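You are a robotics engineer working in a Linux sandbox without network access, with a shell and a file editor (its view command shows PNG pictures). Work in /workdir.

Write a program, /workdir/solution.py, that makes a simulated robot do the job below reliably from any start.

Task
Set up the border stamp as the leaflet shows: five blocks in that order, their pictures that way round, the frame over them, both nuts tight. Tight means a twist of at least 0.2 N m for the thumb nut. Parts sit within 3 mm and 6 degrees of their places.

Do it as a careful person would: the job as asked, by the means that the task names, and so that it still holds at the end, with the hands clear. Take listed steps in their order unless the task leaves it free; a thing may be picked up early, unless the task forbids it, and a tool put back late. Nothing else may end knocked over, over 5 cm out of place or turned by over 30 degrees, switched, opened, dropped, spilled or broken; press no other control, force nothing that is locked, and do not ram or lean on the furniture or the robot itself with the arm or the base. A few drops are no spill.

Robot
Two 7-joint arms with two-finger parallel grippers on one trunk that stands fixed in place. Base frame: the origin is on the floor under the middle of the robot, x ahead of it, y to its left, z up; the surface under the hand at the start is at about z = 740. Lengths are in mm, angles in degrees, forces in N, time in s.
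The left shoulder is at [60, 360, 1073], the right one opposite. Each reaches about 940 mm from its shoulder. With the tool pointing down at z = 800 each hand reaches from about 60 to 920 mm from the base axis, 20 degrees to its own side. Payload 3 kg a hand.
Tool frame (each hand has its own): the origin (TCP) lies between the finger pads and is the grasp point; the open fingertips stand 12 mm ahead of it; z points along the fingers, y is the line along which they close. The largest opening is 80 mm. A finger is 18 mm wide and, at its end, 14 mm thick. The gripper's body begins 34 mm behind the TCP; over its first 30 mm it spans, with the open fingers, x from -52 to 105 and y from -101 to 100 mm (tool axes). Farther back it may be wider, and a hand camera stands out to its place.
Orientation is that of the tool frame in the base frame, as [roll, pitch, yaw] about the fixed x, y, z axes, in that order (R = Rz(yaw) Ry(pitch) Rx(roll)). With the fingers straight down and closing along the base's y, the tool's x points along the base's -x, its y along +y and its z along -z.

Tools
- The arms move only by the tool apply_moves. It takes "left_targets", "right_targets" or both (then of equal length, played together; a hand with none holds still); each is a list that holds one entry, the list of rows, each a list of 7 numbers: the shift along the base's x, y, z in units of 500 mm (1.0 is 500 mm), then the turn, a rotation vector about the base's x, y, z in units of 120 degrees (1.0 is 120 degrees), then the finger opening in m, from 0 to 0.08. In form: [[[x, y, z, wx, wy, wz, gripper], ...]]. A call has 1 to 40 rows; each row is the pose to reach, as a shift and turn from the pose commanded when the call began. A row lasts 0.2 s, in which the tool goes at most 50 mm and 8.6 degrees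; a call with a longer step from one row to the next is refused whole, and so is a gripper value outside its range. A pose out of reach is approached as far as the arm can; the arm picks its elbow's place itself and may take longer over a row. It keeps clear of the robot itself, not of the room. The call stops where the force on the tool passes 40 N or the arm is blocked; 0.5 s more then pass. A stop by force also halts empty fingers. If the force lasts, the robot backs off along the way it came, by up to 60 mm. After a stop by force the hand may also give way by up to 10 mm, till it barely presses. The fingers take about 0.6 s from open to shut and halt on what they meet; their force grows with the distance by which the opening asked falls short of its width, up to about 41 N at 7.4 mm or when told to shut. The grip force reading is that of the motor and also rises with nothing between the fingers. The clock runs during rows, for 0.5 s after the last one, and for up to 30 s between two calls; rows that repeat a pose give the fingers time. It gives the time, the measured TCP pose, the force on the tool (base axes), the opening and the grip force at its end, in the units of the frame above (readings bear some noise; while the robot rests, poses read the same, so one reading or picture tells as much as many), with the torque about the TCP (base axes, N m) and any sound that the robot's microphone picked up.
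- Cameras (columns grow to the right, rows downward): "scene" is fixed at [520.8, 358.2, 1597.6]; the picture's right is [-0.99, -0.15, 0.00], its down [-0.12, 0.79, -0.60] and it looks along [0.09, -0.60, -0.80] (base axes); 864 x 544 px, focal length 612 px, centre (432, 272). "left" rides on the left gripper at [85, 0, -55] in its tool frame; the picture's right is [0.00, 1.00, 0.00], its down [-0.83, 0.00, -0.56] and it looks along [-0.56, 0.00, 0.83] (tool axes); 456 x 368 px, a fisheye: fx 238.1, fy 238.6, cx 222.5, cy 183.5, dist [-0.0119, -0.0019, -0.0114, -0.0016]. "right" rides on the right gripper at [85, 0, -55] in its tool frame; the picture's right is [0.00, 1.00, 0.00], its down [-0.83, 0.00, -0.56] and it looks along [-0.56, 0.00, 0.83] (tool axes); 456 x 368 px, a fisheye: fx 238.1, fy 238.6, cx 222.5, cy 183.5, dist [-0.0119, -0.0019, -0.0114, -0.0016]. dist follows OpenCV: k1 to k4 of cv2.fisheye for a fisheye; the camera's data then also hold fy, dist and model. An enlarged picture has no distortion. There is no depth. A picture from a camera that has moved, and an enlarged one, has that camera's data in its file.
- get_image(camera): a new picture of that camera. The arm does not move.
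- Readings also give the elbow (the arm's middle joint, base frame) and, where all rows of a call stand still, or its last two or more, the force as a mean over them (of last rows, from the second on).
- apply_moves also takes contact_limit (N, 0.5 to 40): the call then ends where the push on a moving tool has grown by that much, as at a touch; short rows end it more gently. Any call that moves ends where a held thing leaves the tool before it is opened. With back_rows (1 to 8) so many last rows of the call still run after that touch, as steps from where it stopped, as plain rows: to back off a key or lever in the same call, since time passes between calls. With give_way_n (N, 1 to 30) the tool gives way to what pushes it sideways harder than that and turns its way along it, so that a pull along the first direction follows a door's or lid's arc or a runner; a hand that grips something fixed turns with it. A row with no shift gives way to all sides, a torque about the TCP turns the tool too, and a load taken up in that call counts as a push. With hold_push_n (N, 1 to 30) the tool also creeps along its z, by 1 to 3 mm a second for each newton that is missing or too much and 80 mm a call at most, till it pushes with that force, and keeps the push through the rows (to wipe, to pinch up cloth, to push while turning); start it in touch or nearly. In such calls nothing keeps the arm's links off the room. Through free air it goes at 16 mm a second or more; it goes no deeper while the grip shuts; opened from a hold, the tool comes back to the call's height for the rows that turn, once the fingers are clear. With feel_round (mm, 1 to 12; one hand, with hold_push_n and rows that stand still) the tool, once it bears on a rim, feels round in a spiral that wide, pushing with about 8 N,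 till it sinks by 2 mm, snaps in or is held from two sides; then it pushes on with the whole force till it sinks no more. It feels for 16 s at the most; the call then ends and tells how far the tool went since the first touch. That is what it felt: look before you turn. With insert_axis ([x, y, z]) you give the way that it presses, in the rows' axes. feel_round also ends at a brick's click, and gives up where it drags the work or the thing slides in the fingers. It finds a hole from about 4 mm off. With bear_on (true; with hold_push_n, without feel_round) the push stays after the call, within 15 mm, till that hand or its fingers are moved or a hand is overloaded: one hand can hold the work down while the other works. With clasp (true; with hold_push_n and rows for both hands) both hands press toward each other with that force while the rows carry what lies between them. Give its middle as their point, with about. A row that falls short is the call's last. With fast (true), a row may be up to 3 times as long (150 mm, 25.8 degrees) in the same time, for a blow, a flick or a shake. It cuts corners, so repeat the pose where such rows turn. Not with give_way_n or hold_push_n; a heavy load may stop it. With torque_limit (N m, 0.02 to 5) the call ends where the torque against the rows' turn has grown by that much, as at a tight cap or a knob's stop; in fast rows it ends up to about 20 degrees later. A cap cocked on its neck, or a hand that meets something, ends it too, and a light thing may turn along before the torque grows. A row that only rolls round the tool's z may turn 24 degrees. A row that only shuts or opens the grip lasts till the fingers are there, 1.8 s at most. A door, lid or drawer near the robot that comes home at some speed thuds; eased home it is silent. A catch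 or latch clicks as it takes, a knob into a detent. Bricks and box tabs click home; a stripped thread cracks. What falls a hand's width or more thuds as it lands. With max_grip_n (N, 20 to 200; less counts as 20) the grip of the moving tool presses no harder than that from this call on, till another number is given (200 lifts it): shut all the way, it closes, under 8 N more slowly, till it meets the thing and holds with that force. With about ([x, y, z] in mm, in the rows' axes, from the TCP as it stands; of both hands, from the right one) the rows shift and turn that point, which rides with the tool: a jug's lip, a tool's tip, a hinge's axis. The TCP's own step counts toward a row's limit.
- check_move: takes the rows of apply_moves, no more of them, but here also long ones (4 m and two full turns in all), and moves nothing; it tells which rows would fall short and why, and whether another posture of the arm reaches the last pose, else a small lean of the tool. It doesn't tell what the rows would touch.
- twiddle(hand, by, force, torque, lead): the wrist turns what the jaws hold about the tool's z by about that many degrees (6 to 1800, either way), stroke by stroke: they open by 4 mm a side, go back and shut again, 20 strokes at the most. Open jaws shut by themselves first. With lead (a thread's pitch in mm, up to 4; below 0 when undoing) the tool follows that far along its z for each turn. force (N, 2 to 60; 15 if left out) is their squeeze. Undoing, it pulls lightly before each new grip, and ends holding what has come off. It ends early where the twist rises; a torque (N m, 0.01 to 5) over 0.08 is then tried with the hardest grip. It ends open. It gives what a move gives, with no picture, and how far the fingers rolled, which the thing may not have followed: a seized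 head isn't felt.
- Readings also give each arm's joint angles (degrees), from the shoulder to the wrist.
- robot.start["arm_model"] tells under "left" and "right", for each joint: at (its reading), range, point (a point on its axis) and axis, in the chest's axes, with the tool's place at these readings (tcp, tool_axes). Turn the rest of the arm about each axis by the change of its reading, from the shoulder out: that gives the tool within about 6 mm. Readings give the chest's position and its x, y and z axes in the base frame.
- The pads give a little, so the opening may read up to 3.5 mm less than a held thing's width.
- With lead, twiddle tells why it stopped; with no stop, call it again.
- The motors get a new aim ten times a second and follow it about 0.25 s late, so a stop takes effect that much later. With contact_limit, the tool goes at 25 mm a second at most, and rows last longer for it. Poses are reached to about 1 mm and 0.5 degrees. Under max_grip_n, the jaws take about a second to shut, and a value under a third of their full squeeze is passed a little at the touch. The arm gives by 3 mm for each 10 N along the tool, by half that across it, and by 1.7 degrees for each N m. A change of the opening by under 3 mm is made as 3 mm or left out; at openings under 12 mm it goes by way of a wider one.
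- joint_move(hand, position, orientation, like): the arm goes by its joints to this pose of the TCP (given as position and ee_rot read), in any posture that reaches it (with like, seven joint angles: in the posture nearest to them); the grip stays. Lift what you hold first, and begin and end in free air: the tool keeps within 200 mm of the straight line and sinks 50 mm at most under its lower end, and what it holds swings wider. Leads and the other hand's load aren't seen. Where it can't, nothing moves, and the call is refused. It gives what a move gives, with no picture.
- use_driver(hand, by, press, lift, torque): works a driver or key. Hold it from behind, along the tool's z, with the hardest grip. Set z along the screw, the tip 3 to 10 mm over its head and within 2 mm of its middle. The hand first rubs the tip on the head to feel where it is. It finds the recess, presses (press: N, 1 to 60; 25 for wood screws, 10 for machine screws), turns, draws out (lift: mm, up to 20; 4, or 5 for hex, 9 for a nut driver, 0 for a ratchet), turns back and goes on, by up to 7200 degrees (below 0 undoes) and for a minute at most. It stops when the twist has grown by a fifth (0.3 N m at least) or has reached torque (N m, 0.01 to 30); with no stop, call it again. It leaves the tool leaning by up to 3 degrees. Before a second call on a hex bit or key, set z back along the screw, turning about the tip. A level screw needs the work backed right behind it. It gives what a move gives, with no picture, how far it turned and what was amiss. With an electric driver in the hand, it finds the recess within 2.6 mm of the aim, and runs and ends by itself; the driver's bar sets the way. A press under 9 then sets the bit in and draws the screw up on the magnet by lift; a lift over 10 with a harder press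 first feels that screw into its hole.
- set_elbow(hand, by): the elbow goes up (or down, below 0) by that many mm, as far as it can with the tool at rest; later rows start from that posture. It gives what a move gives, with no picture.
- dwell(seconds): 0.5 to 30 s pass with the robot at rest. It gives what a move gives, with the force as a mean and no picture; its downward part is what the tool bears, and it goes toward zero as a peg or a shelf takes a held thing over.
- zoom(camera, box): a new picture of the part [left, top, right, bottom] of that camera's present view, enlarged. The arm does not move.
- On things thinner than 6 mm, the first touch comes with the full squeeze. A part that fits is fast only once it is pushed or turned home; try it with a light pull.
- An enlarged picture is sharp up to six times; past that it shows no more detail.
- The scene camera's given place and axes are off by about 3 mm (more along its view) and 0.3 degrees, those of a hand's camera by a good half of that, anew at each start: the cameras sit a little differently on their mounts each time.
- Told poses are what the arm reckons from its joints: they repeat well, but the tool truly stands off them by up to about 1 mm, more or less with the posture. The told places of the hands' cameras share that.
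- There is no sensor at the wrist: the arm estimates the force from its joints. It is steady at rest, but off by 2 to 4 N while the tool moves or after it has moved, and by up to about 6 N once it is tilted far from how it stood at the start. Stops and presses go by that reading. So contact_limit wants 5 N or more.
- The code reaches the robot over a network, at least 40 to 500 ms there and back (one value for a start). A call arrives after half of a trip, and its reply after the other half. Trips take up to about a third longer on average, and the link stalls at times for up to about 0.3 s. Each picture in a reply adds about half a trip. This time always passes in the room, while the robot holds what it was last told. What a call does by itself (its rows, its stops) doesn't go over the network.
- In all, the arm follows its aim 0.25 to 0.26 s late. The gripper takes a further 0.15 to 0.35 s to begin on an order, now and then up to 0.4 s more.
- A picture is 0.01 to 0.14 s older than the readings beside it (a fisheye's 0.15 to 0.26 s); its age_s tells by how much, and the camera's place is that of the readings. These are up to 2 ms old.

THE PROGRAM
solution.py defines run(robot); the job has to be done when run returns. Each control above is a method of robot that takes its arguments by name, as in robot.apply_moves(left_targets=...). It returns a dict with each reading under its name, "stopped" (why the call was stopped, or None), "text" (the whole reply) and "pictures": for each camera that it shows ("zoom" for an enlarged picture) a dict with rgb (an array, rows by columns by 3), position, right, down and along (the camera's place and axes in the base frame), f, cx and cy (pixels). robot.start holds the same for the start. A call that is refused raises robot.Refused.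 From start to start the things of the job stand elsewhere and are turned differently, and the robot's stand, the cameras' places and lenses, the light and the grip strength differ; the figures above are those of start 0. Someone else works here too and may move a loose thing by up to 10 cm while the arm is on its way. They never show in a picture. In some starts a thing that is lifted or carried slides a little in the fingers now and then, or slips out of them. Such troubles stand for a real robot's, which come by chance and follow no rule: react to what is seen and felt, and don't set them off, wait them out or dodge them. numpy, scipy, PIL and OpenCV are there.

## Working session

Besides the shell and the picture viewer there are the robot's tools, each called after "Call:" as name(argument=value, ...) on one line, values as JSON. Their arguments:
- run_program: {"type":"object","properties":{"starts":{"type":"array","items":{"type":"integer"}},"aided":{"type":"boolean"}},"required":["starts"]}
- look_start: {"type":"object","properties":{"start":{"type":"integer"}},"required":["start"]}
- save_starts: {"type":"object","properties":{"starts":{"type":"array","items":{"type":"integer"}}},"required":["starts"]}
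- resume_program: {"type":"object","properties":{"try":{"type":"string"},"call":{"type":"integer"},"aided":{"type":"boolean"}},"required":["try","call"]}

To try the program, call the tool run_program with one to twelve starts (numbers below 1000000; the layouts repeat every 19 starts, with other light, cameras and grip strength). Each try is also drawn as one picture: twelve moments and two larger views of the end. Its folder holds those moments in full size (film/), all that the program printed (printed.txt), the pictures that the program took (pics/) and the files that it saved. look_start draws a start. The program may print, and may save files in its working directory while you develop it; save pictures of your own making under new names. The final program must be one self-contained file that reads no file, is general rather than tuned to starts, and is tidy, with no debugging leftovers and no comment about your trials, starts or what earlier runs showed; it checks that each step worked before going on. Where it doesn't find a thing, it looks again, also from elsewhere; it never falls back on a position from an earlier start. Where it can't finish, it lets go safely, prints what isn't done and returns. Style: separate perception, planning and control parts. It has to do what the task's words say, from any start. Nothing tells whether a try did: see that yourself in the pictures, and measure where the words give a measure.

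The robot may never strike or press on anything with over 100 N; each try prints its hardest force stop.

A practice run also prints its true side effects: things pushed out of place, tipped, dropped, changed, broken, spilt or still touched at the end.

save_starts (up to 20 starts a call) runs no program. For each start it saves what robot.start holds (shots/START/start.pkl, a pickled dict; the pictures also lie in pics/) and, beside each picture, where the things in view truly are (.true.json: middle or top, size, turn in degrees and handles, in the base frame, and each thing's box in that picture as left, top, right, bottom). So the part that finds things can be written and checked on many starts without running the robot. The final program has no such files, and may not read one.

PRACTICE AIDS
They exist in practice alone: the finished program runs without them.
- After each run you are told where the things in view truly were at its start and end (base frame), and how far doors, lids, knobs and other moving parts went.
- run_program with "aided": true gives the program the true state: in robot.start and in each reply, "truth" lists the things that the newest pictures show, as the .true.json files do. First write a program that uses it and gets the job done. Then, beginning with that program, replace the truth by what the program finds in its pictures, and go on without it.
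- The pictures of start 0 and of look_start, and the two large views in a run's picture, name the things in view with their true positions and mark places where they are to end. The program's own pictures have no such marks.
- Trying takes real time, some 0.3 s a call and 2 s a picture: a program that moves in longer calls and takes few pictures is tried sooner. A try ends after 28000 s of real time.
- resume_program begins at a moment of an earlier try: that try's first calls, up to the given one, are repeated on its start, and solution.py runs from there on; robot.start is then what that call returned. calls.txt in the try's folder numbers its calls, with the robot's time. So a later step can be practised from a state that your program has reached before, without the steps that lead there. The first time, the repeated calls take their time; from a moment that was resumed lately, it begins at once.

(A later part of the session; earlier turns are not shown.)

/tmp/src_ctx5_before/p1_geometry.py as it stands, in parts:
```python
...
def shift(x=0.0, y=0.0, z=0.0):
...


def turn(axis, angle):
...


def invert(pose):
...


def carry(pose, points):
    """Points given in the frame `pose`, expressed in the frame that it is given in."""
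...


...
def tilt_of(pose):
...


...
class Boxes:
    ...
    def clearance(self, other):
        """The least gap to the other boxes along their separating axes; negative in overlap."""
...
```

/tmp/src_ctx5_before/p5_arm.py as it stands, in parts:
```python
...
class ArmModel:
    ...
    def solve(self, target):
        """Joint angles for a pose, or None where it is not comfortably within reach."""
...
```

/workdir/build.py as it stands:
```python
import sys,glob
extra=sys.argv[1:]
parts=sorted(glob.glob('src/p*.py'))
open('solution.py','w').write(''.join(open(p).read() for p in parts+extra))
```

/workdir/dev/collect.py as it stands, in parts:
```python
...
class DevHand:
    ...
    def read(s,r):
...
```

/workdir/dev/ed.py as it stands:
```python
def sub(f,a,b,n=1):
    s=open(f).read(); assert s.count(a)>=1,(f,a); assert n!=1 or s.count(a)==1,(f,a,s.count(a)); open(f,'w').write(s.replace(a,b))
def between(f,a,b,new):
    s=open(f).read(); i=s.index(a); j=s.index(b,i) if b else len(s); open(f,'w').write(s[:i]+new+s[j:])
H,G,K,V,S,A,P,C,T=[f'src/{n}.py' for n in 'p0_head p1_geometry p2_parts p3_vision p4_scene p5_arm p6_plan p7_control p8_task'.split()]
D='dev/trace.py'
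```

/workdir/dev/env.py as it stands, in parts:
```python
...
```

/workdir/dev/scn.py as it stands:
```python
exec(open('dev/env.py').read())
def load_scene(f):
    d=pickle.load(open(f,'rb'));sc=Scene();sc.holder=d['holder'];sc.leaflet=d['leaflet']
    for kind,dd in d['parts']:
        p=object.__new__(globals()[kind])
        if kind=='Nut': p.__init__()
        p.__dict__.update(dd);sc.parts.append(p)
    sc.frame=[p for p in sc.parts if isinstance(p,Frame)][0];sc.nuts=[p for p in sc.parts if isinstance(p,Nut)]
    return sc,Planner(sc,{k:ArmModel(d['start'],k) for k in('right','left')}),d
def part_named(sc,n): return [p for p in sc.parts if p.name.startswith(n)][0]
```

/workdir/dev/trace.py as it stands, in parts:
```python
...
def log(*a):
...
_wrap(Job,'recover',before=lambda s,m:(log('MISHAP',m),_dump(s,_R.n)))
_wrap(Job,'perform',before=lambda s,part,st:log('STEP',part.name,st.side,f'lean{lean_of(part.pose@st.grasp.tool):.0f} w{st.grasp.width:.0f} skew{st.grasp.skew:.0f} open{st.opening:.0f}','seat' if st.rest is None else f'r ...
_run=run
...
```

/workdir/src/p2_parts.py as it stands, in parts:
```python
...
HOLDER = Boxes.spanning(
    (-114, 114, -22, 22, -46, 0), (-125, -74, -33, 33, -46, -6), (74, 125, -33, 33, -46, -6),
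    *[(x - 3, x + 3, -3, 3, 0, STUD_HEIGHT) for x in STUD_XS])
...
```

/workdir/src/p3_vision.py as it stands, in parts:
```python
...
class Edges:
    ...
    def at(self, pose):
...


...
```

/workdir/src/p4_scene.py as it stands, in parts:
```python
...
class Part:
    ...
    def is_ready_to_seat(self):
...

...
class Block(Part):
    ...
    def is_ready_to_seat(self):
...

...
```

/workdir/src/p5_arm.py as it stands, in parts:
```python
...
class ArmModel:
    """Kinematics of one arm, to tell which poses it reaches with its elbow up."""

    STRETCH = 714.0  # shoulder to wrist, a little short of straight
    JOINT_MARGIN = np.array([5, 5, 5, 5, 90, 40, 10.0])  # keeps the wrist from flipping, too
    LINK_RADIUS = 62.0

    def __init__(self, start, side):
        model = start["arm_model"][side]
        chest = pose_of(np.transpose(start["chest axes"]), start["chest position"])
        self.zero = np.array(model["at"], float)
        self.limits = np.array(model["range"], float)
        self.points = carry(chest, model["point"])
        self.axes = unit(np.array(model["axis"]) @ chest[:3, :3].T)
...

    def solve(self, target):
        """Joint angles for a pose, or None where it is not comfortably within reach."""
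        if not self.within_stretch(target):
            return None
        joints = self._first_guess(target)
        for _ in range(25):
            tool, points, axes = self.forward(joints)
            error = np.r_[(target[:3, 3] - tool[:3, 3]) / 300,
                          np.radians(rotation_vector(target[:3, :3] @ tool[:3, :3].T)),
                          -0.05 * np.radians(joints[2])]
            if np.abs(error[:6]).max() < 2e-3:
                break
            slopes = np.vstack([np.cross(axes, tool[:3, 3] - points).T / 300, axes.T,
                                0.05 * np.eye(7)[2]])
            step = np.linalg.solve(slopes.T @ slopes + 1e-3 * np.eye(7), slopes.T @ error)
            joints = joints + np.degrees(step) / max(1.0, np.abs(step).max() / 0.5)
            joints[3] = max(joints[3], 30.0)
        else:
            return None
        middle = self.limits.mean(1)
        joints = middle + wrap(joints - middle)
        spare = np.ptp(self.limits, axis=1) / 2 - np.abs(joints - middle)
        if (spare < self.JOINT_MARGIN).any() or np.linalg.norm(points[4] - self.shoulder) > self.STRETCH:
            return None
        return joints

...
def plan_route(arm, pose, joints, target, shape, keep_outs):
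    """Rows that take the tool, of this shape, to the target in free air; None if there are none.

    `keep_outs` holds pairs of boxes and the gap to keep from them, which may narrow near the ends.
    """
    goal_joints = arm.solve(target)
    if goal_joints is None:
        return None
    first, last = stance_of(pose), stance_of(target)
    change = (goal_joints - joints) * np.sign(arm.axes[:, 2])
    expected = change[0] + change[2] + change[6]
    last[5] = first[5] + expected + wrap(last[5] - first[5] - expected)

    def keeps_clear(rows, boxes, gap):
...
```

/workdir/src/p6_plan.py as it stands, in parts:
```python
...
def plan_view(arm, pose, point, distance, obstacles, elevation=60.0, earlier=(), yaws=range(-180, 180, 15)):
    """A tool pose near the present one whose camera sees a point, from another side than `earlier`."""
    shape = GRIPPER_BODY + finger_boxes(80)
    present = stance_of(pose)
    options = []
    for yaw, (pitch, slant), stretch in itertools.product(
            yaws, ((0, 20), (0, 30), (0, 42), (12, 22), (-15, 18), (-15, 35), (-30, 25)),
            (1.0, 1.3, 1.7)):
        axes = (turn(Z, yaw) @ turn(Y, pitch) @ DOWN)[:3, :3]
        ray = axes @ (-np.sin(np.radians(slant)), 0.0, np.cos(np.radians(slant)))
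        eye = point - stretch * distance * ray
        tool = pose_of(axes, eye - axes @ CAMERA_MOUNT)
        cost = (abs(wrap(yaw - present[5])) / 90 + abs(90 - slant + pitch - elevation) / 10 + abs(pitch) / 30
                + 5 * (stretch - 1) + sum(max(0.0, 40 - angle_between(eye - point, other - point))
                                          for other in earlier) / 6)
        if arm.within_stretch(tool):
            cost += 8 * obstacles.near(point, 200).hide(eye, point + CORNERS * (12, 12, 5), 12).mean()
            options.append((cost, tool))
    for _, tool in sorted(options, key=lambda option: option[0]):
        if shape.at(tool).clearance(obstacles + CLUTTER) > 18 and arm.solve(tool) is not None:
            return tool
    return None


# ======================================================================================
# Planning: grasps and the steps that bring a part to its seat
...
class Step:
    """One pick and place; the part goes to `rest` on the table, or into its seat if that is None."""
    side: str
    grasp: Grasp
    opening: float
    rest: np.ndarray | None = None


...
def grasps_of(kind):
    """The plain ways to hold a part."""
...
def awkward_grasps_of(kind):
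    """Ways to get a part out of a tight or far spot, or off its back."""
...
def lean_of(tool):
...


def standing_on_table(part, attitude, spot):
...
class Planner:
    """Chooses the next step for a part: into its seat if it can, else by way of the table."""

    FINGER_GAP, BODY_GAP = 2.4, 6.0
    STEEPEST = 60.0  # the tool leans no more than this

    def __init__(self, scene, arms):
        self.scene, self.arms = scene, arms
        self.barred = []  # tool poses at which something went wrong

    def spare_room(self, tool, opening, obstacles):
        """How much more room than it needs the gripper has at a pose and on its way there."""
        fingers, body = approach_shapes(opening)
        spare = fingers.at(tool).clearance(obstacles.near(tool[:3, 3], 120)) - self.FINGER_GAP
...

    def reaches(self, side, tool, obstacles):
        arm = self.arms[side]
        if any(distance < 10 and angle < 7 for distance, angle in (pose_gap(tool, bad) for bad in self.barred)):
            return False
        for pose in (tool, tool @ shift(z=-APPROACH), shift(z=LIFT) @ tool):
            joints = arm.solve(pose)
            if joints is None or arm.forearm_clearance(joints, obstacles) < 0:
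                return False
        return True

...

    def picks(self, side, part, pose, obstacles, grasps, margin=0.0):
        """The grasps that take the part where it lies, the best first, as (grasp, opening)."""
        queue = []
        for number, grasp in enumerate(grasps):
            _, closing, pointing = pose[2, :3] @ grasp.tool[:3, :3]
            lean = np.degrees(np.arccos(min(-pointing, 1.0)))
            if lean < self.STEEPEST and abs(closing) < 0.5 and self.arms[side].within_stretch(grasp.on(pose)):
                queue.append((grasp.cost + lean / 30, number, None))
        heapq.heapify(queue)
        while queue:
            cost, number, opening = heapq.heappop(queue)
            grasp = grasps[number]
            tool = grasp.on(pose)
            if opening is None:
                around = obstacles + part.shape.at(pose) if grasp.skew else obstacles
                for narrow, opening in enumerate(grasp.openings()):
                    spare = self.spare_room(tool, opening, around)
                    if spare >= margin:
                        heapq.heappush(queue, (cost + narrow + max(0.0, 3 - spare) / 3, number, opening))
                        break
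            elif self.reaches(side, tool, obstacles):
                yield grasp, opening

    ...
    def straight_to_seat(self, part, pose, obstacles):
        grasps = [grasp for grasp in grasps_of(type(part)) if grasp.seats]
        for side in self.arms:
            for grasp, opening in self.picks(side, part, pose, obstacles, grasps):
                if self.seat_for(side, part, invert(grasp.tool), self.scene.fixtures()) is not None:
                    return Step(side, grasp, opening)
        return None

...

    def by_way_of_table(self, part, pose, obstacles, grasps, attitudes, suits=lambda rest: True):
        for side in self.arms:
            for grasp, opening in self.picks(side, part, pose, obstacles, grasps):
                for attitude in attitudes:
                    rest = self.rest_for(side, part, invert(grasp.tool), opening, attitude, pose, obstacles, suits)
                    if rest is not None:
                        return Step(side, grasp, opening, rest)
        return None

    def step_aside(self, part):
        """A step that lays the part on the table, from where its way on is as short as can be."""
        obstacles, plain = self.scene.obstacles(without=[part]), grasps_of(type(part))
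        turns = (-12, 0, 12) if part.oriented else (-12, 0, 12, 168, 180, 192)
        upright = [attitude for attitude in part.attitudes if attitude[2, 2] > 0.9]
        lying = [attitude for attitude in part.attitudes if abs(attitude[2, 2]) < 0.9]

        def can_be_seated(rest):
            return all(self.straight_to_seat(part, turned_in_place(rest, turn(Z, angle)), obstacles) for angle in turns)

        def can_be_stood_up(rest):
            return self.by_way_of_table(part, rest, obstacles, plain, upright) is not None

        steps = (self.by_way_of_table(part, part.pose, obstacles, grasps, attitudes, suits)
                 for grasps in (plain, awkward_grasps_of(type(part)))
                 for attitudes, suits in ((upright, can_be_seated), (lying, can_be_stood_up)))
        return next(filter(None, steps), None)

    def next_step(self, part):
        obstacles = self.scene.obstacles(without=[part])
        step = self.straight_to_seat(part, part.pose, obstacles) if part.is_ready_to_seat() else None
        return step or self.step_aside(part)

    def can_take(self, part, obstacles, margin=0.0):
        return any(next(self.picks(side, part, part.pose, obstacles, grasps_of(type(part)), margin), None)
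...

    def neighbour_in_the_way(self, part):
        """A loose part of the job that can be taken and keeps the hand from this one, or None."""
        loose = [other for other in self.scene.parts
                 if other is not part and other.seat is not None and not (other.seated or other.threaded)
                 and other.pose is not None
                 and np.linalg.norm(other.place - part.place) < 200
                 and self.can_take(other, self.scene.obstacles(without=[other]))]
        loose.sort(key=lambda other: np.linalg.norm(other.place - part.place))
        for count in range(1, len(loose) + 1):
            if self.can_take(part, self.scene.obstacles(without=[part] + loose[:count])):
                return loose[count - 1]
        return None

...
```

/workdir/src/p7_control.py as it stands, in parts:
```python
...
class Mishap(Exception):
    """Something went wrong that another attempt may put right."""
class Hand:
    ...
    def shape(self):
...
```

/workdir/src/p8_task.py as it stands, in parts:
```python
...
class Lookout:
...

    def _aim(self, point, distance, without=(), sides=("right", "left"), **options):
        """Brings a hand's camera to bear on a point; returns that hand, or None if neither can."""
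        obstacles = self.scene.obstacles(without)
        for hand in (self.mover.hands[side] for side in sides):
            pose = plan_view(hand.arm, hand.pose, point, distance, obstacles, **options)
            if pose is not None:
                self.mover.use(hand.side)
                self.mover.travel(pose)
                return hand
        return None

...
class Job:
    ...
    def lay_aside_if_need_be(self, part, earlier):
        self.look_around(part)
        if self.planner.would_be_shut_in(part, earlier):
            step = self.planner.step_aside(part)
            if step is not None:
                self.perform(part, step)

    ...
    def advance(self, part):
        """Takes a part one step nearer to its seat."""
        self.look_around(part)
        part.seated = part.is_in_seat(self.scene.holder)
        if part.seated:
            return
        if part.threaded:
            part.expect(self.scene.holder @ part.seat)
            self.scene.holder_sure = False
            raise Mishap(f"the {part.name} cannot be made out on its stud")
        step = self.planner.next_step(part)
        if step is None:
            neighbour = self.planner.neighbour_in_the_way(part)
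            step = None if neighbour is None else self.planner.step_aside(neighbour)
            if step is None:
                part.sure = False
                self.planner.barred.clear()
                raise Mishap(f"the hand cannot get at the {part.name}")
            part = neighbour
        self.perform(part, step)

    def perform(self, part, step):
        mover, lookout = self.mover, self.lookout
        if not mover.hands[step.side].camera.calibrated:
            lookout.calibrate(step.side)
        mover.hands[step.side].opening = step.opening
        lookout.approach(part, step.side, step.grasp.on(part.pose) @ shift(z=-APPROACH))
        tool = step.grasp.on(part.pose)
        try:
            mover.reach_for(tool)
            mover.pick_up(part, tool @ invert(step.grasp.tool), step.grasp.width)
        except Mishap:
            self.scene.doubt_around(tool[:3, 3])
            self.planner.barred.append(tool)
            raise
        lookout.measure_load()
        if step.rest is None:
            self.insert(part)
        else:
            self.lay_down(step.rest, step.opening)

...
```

View /workdir/runs/021_start1/film.png

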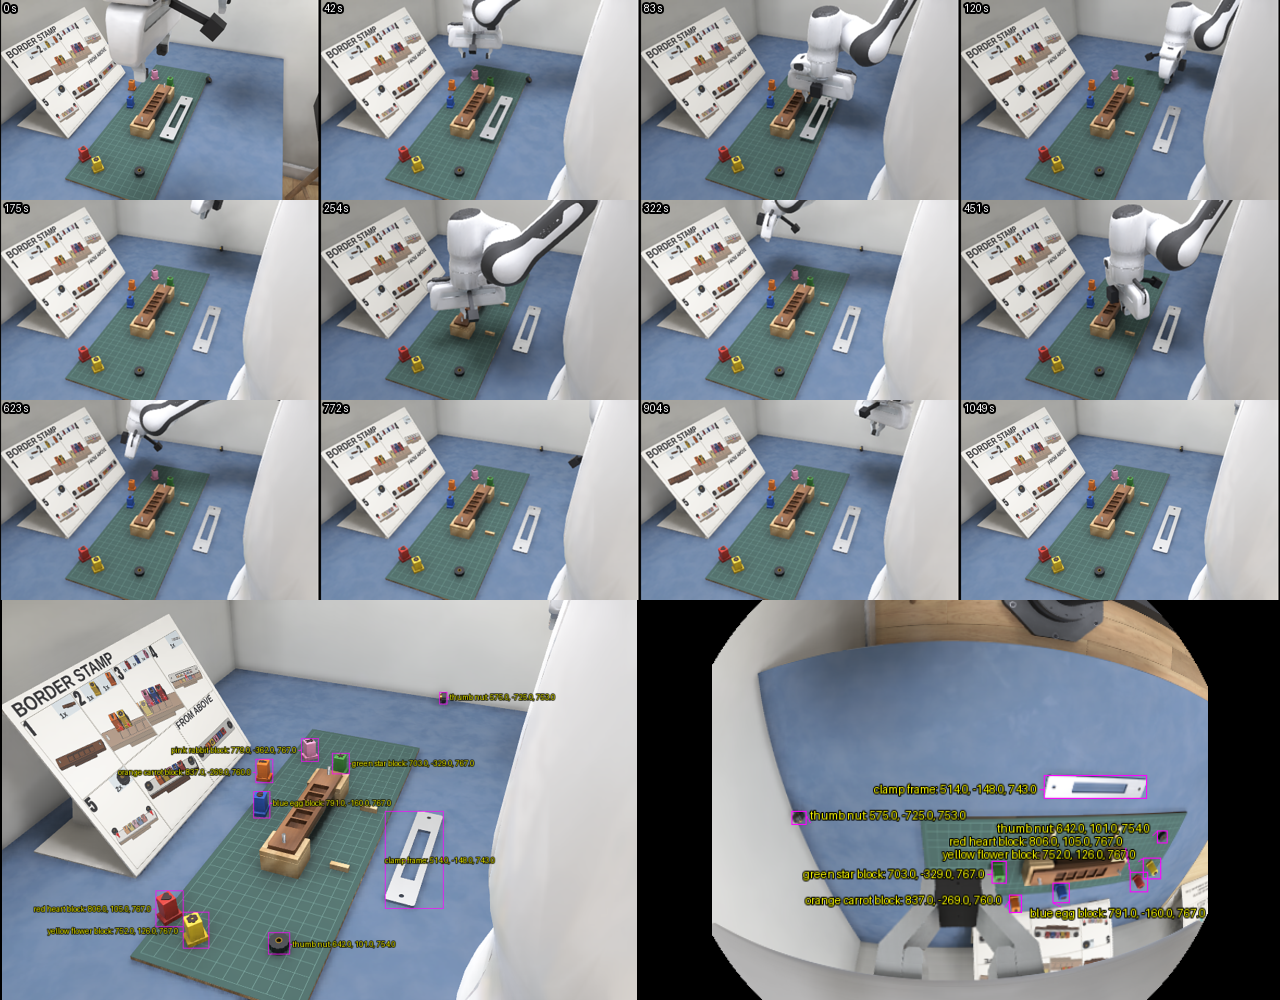

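```bash
cd /workdir && cat > /tmp/e.py <<'E'
exec(open('dev/ed.py').read())
sub(A,"""    JOINT_MARGIN = np.array([5, 5, 5, 5, 90, 40, 10.0])  # keeps the wrist from flipping, too
""","""    JOINT_MARGIN = np.array([5, 5, 5, 5, 50, 40, 10.0])  # keeps the wrist from flipping, too
    EASY_ROLL = 74.0  # of the forearm
""")
sub(A,'''    def solve(self, target):
        """Joint angles for a pose, or None where it is not comfortably within reach."""''','''    def solve(self, target, strained=False):
        """Joint angles for a pose, or None where it is not within easy, or else strained, reach."""''')
sub(A,"""            return None
        return joints

    def forearm""","""            return None
        return joints if strained or abs(joints[4]) < self.EASY_ROLL else None

    def forearm""")
sub(A,"goal_joints = arm.solve(target)","goal_joints = arm.solve(target, strained=True)")
sub(P,"""    STEEPEST = 60.0  # the tool leans no more than this
""","""    STEEPEST, STEEPEST_STRAINED = 60.0, 75.0  # how far the tool may lean
""")
sub(P,"def reaches(self, side, tool, obstacles):","def reaches(self, side, tool, obstacles, strained=False):")
sub(P,"joints = arm.solve(pose)\n","joints = arm.solve(pose, strained)\n")
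sub(P,"def picks(self, side, part, pose, obstacles, grasps, margin=0.0):","def picks(self, side, part, pose, obstacles, grasps, margin=0.0, strained=False):")
sub(P,"        queue = []\n","        queue, steepest = [], self.STEEPEST_STRAINED if strained else self.STEEPEST\n")
sub(P,"if lean < self.STEEPEST and abs(closing) < 0.5 and","if lean < steepest and abs(closing) < 0.5 and")
sub(P,"            elif self.reaches(side, tool, obstacles):\n                yield","            elif self.reaches(side, tool, obstacles, strained):\n                yield")
sub(P,"""grasps, attitudes, suits=lambda rest: True):
        for side in self.arms:
            for grasp, opening in self.picks(side, part, pose, obstacles, grasps):""","""grasps, attitudes, suits=lambda rest: True, strained=False):
        for side in self.arms:
            for grasp, opening in self.picks(side, part, pose, obstacles, grasps, strained=strained):""")
sub(P,"def step_aside(self, part):","def step_aside(self, part, strained=False):")
sub(P,"obstacles, grasps, attitudes, suits)\n                 for grasps in","obstacles, grasps, attitudes, suits, strained)\n                 for grasps in")
sub(T,"""        step = self.planner.next_step(part)
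        if step is None:
            neighbour = self.planner.neighbour_in_the_way(part)
            step = None if neighbour is None else self.planner.step_aside(neighbour)
            if step is None:
                part.sure = False
                self.planner.barred.clear()
                raise Mishap(f"the hand cannot get at the {part.name}")
            part = neighbour
        self.perform(part, step)
""","""        step = self.planner.next_step(part)
        if step is None:
            part.sure = False
            self.planner.barred.clear()
            raise Mishap(f"the hand cannot get at the {part.name}")
        self.perform(step)
""")
sub(P,"""    side: str
    grasp: Grasp""","""    part: Part
    side: str
    grasp: Grasp""")
sub(P,"return Step(side, grasp, opening)","return Step(part, side, grasp, opening)")
sub(P,"return Step(side, grasp, opening, rest)","return Step(part, side, grasp, opening, rest)")
sub(P,"""    def next_step(self, part):
        obstacles = self.scene.obstacles(without=[part])
        step = self.straight_to_seat(part, part.pose, obstacles) if part.is_ready_to_seat() else None
        return step or self.step_aside(part)
""","""    def next_step(self, part):
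        \"\"\"The step that takes a part nearer to its seat, or a neighbour out of its way; None if there is none.\"\"\"
        obstacles = self.scene.obstacles(without=[part])
        step = self.straight_to_seat(part, part.pose, obstacles) if part.is_ready_to_seat() else None
        return step or self.step_aside(part) or self.clearing_step(part) or self.step_aside(part, strained=True)
""")
sub(P,"""    def neighbour_in_the_way(self, part):
        \"\"\"A loose part of the job that can be taken and keeps the hand from this one, or None.\"\"\"""","""    def clearing_step(self, part):
        \"\"\"A step that lays aside a loose part of the job that keeps the hand from this one, or None.\"\"\"""")
sub(P,"return loose[count - 1]","return self.step_aside(loose[count - 1])")
sub(T,"self.perform(part, step)","self.perform(step)")
sub(T,"""    def perform(self, part, step):
        mover, lookout = self.mover, self.lookout
""","""    def perform(self, step):
        mover, lookout, part = self.mover, self.lookout, step.part
""")
sub(T,"""    def _aim(self, point, distance, without=(), sides=("right", "left"), **options):
        \"\"\"Brings a hand's camera to bear on a point; returns that hand, or None if neither can.\"\"\"
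        obstacles = self.scene.obstacles(without)
""","""    def _aim(self, point, distance, without=(), sides=None, **options):
        \"\"\"Brings a hand's camera to bear on a point; returns that hand, or None if neither can.\"\"\"
        obstacles = self.scene.obstacles(without)
        sides = sides or (("left", "right") if point[1] > 250 else ("right", "left"))
""")
sub(D,"before=lambda s,part,st:log('STEP',part.name,st.side,f'lean{lean_of(part.pose@st.grasp.tool):.0f} w{st.grasp.width:.0f} skew{st.grasp.skew:.0f} open{st.opening:.0f}','seat' if st.rest is None else f'rest{carry(st.rest,part.middle).round()}","before=lambda s,st:log('STEP',st.part.name,st.side,f'lean{lean_of(st.part.pose@st.grasp.tool):.0f} w{st.grasp.width:.0f} skew{st.grasp.skew:.0f} open{st.opening:.0f}','seat' if st.rest is None else f'rest{carry(st.rest,st.part.middle).round()}")
E
python3 /tmp/e.py && cat > /tmp/t3.py <<'E'
exec(open('dev/scn.py').read())
import time
sc,pl,d=load_scene('runs/021_start1/scene_337.pkl')
nut=sc.nuts[1]
hy=sc.holder[1,3]
for att,nm in ((turn(X,90),'edge axis y'),(turn(X,-90),'edge axis -y'),(turn(Y,90),'edge axis x'),(turn(Z,30)@turn(Y,90),'edge axis 30'),(np.eye(4),'flat')):
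  for dy in (576,584,560):
    nut.pose=standing_on_table(nut,att,(575,hy-dy))
    t=time.time()
    st=pl.next_step(nut)
    print(nm,dy,st and (round(lean_of(nut.pose@st.grasp.tool)),st.grasp.width,st.rest is None or round(tilt_of(st.rest))),round(time.time()-t,1))
E
python3 /tmp/t3.py; grep -n "neighbour_in_the_way" dev/*.py | head
```

```text
edge axis y 576 None 0.4
edge axis y 584 None 0.2
edge axis y 560 (50, 25.6, 90) 0.4
edge axis -y 576 None 0.3
edge axis -y 584 None 0.3
edge axis -y 560 (20, 25.6, 20) 0.1
edge axis x 576 None 0.3
edge axis x 584 None 0.2
edge axis x 560 (50, 14.0, 90) 0.4
edge axis 30 576 None 0.2
edge axis 30 584 None 0.2
edge axis 30 560 None 0.4
flat 576 None 0.6
flat 584 None 0.5
flat 560 (50, 25.6, 5) 0.7
dev/t_plan.py:62:                    o=pl.neighbour_in_the_way(p)
dev/t_scn.py:27:                    o=pl.neighbour_in_the_way(p)
```

```bash
cd /workdir && cat > /tmp/t5.py <<'E'
exec(open('dev/scn.py').read())
import time,sys
sc,pl,d=load_scene('runs/021_start1/scene_337.pkl')
rng=np.random.default_rng(int(sys.argv[1]))
part=sc.nuts[1] if sys.argv[2]=='nut' else part_named(sc,'pink')
res=[]
t0=time.time()
while time.time()-t0<200:
    att=part.attitudes[rng.integers(len(part.attitudes))] if sys.argv[2]!='nut' else [np.eye(4),turn(Y,90),turn(X,180)][rng.integers(3)]
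    x,y=rng.uniform(-190,190),rng.uniform(-110,100)
    spot=carry(sc.holder,(x,y,0))
    pose=shift(z=7)@standing_on_table(part,turn(Z,rng.uniform(0,360))@att,spot)
    obs=sc.obstacles(without=[part])
    if part.shape.at(pose).clearance(obs)<0.5: continue
    part.pose=pose
    t=time.time()
    st=pl.straight_to_seat(part,pose,obs) if tilt_of(pose)<1 else None
    k='seat' if st else 'aside' if pl.step_aside(part) else 'clear' if pl.clearing_step(part) else 'strain' if pl.step_aside(part,True) else 'NONE'
    res.append(k)
    if k in('strain','NONE') or time.time()-t>20: print(k,round(x),round(y),'tilt',round(tilt_of(pose)),'axis',carry(invert(sc.holder)@pose,Z).round(1)-carry(invert(sc.holder)@pose,0*Z).round(1),'gap',round(part.shape.at(shift(z=0)@pose).clearance(HOLDER.at(sc.holder))),round(time.time()-t,1))
import collections;print(collections.Counter(res))
E
(python3 /tmp/t5.py 1 nut > /tmp/o1.txt &  python3 /tmp/t5.py 2 block > /tmp/o2.txt; wait); tail -25 /tmp/o1.txt; tail -25 /tmp/o2.txt
```

```text
NONE -134 71 tilt 180 axis [ 0.  0. -1.] gap 25 2.3
NONE -43 -75 tilt 180 axis [ 0.  0. -1.] gap 30 3.2
NONE 63 84 tilt 180 axis [ 0.  0. -1.] gap 38 1.5
NONE 149 80 tilt 180 axis [ 0.  0. -1.] gap 34 3.4
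NONE -58 -70 tilt 180 axis [ 0.  0. -1.] gap 24 1.5
NONE -149 44 tilt 180 axis [ 0.  0. -1.] gap 11 4.0
NONE 86 49 tilt 180 axis [ 0.  0. -1.] gap 3 1.3
NONE -49 39 tilt 0 axis [0. 0. 1.] gap 4 1.3
NONE 60 -86 tilt 180 axis [ 0.  0. -1.] gap 39 1.4
NONE 175 -27 tilt 180 axis [ 0.  0. -1.] gap 37 1.3
NONE 109 -98 tilt 90 axis [-1.   0.1  0. ] gap 52 1.1
NONE -75 48 tilt 90 axis [-0.9  0.5  0. ] gap 2 0.5
NONE 147 28 tilt 90 axis [0.5 0.9 0. ] gap 9 0.5
NONE 21 45 tilt 90 axis [ 0.9 -0.4  0. ] gap 8 0.5
NONE 110 91 tilt 180 axis [ 0.  0. -1.] gap 45 2.6
NONE 151 98 tilt 180 axis [ 0.  0. -1.] gap 52 2.6
NONE 164 56 tilt 180 axis [ 0.  0. -1.] gap 30 1.9
NONE 152 -5 tilt 180 axis [ 0.  0. -1.] gap 14 1.3
NONE 77 72 tilt 180 axis [ 0.  0. -1.] gap 26 2.1
NONE -54 -65 tilt 90 axis [-0.5  0.9  0. ] gap 30 0.7
NONE 60 -63 tilt 0 axis [0. 0. 1.] gap 19 1.5
NONE 154 85 tilt 180 axis [ 0.  0. -1.] gap 41 2.9
NONE 5 -36 tilt 180 axis [ 0.  0. -1.] gap 1 1.5
NONE 91 65 tilt 180 axis [ 0.  0. -1.] gap 19 1.7
Counter({'aside': 122, 'seat': 68, 'NONE': 49, 'clear': 1})
NONE 38 43 tilt 92 axis [-0.9  0.4 -0.1] gap 1 2.8
NONE -27 -42 tilt 92 axis [ 0.7  0.7 -0.1] gap 1 4.1
NONE -26 36 tilt 98 axis [ 1.   0.1 -0.1] gap 1 3.4
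NONE -48 -40 tilt 98 axis [-0.9 -0.2 -0.1] gap 2 4.0
Counter({'aside': 246, 'seat': 45, 'NONE': 4})
```

```bash
cd /workdir && cat > /tmp/e.py <<'E'
exec(open('dev/ed.py').read())
def bus(f,a,b): sub(f,b,a)
bus(A,"""    JOINT_MARGIN = np.array([5, 5, 5, 5, 90, 40, 10.0])  # keeps the wrist from flipping, too
""","""    JOINT_MARGIN = np.array([5, 5, 5, 5, 50, 40, 10.0])  # keeps the wrist from flipping, too
    EASY_ROLL = 74.0  # of the forearm
""")
bus(A,'''    def solve(self, target):
        """Joint angles for a pose, or None where it is not comfortably within reach."""''','''    def solve(self, target, strained=False):
        """Joint angles for a pose, or None where it is not within easy, or else strained, reach."""''')
bus(A,"""            return None
        return joints

    def forearm""","""            return None
        return joints if strained or abs(joints[4]) < self.EASY_ROLL else None

    def forearm""")
bus(A,"goal_joints = arm.solve(target)","goal_joints = arm.solve(target, strained=True)")
bus(P,"""    STEEPEST = 60.0  # the tool leans no more than this
""","""    STEEPEST, STEEPEST_STRAINED = 60.0, 75.0  # how far the tool may lean
""")
bus(P,"def reaches(self, side, tool, obstacles):","def reaches(self, side, tool, obstacles, strained=False):")
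bus(P,"joints = arm.solve(pose)\n","joints = arm.solve(pose, strained)\n")
bus(P,"def picks(self, side, part, pose, obstacles, grasps, margin=0.0):","def picks(self, side, part, pose, obstacles, grasps, margin=0.0, strained=False):")
bus(P,"        queue = []\n","        queue, steepest = [], self.STEEPEST_STRAINED if strained else self.STEEPEST\n")
bus(P,"if lean < self.STEEPEST and abs(closing) < 0.5 and","if lean < steepest and abs(closing) < 0.5 and")
bus(P,"            elif self.reaches(side, tool, obstacles):\n                yield","            elif self.reaches(side, tool, obstacles, strained):\n                yield")
bus(P,"""grasps, attitudes, suits=lambda rest: True):
        for side in self.arms:
            for grasp, opening in self.picks(side, part, pose, obstacles, grasps):""","""grasps, attitudes, suits=lambda rest: True, strained=False):
        for side in self.arms:
            for grasp, opening in self.picks(side, part, pose, obstacles, grasps, strained=strained):""")
bus(P,"def step_aside(self, part):","def step_aside(self, part, strained=False):")
bus(P,"obstacles, grasps, attitudes, suits)\n                 for grasps in","obstacles, grasps, attitudes, suits, strained)\n                 for grasps in")
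sub(P,"return step or self.step_aside(part) or self.clearing_step(part) or self.step_aside(part, strained=True)","return step or self.step_aside(part) or self.clearing_step(part) or self.step_into_the_open(part)")
sub(P,"""    def next_step(self, part):""","""    def step_into_the_open(self, part):
        \"\"\"A step that lays the part down anyhow where there is more room to get at it.\"\"\"
        return self.by_way_of_table(part, part.pose, self.scene.obstacles(without=[part]),
                                    grasps_of(type(part)) + awkward_grasps_of(type(part)), part.attitudes[::-1])

    def next_step(self, part):""")
E
python3 /tmp/e.py && sed -i "s/'strain' if pl.step_aside(part,True)/'open' if (so:=pl.step_into_the_open(part))/; s/    res.append(k)/    if k=='open':\n        part.pose=part.settled(so.rest);k+='+' if pl.step_aside(part) else '-'\n    res.append(k)/; s/in('strain','NONE')/in('open-','NONE')/; s/<200/<120/" /tmp/t5.py && (python3 /tmp/t5.py 1 nut > /tmp/o1.txt &  python3 /tmp/t5.py 2 nut > /tmp/o2.txt; wait); tail -15 /tmp/o1.txt; tail -15 /tmp/o2.txt
```

```text
NONE 4 48 tilt 90 axis [-0.8  0.6  0. ] gap 14 0.5
NONE -82 47 tilt 90 axis [-0.3 -1.   0. ] gap 4 0.6
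NONE 46 -85 tilt 180 axis [ 0.  0. -1.] gap 39 1.4
NONE 65 36 tilt 90 axis [-0.8  0.5  0. ] gap 1 0.4
NONE 116 -53 tilt 90 axis [ 0.7 -0.7  0. ] gap 9 0.5
NONE -102 42 tilt 90 axis [-0.1 -1.   0. ] gap 1 0.6
Counter({'aside': 59, 'seat': 30, 'open+': 14, 'NONE': 6, 'clear': 1})
NONE 51 93 tilt 180 axis [ 0.  0. -1.] gap 47 0.8
NONE 166 48 tilt 90 axis [ 0.5 -0.9  0. ] gap 30 0.4
NONE -100 -75 tilt 90 axis [-0.7  0.7  0. ] gap 28 0.5
NONE 60 -63 tilt 180 axis [ 0.  0. -1.] gap 19 0.9
NONE -12 -45 tilt 90 axis [0.7 0.7 0. ] gap 9 0.5
NONE -100 -74 tilt 0 axis [0. 0. 1.] gap 28 1.3
NONE -92 -53 tilt 90 axis [-0.2 -1.   0. ] gap 12 0.5
NONE -144 -15 tilt 90 axis [0.8 0.6 0. ] gap 6 0.7
NONE -68 -50 tilt 90 axis [ 1.  -0.4  0. ] gap 7 0.5
NONE 74 -59 tilt 90 axis [ 0.5 -0.9  0. ] gap 16 0.8
Counter({'aside': 46, 'seat': 31, 'open+': 14, 'NONE': 10})
```

```bash
cd /workdir && python3 build.py dev/base.py dev/trace.py && python3 -c "
import ast;ast.parse(open('solution.py').read())" && cat > /tmp/names.py <<'E'
import ast,builtins,sys,symtable
src=open(sys.argv[1]).read()
top=symtable.symtable(src,'s','exec')
g={s.get_name() for s in top.get_symbols() if s.is_assigned() or s.is_imported() or s.is_namespace()}
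used=set()
def walk(t):
    for s in t.get_symbols():
        if s.is_referenced() and (s.is_global() or t is top):
            used.add(s.get_name())
            if s.get_name() not in g and not hasattr(builtins,s.get_name()): print('undefined',s.get_name(),t.get_name())
    for c in t.get_children(): walk(c)
walk(top)
print('unused',g-used)
tree=ast.parse(src)
attrs={n.attr for n in ast.walk(tree) if isinstance(n,ast.Attribute) and isinstance(n.ctx,ast.Load)}
defs={n.name for c in ast.walk(tree) if isinstance(c,ast.ClassDef) for n in c.body if isinstance(n,ast.FunctionDef)}
print('unused methods',{d for d in defs-attrs if not d.startswith('__')})
E
cp /tmp/names.py dev/names.py; python3 dev/names.py solution.py
```

```text
unused set()
unused methods set()
```

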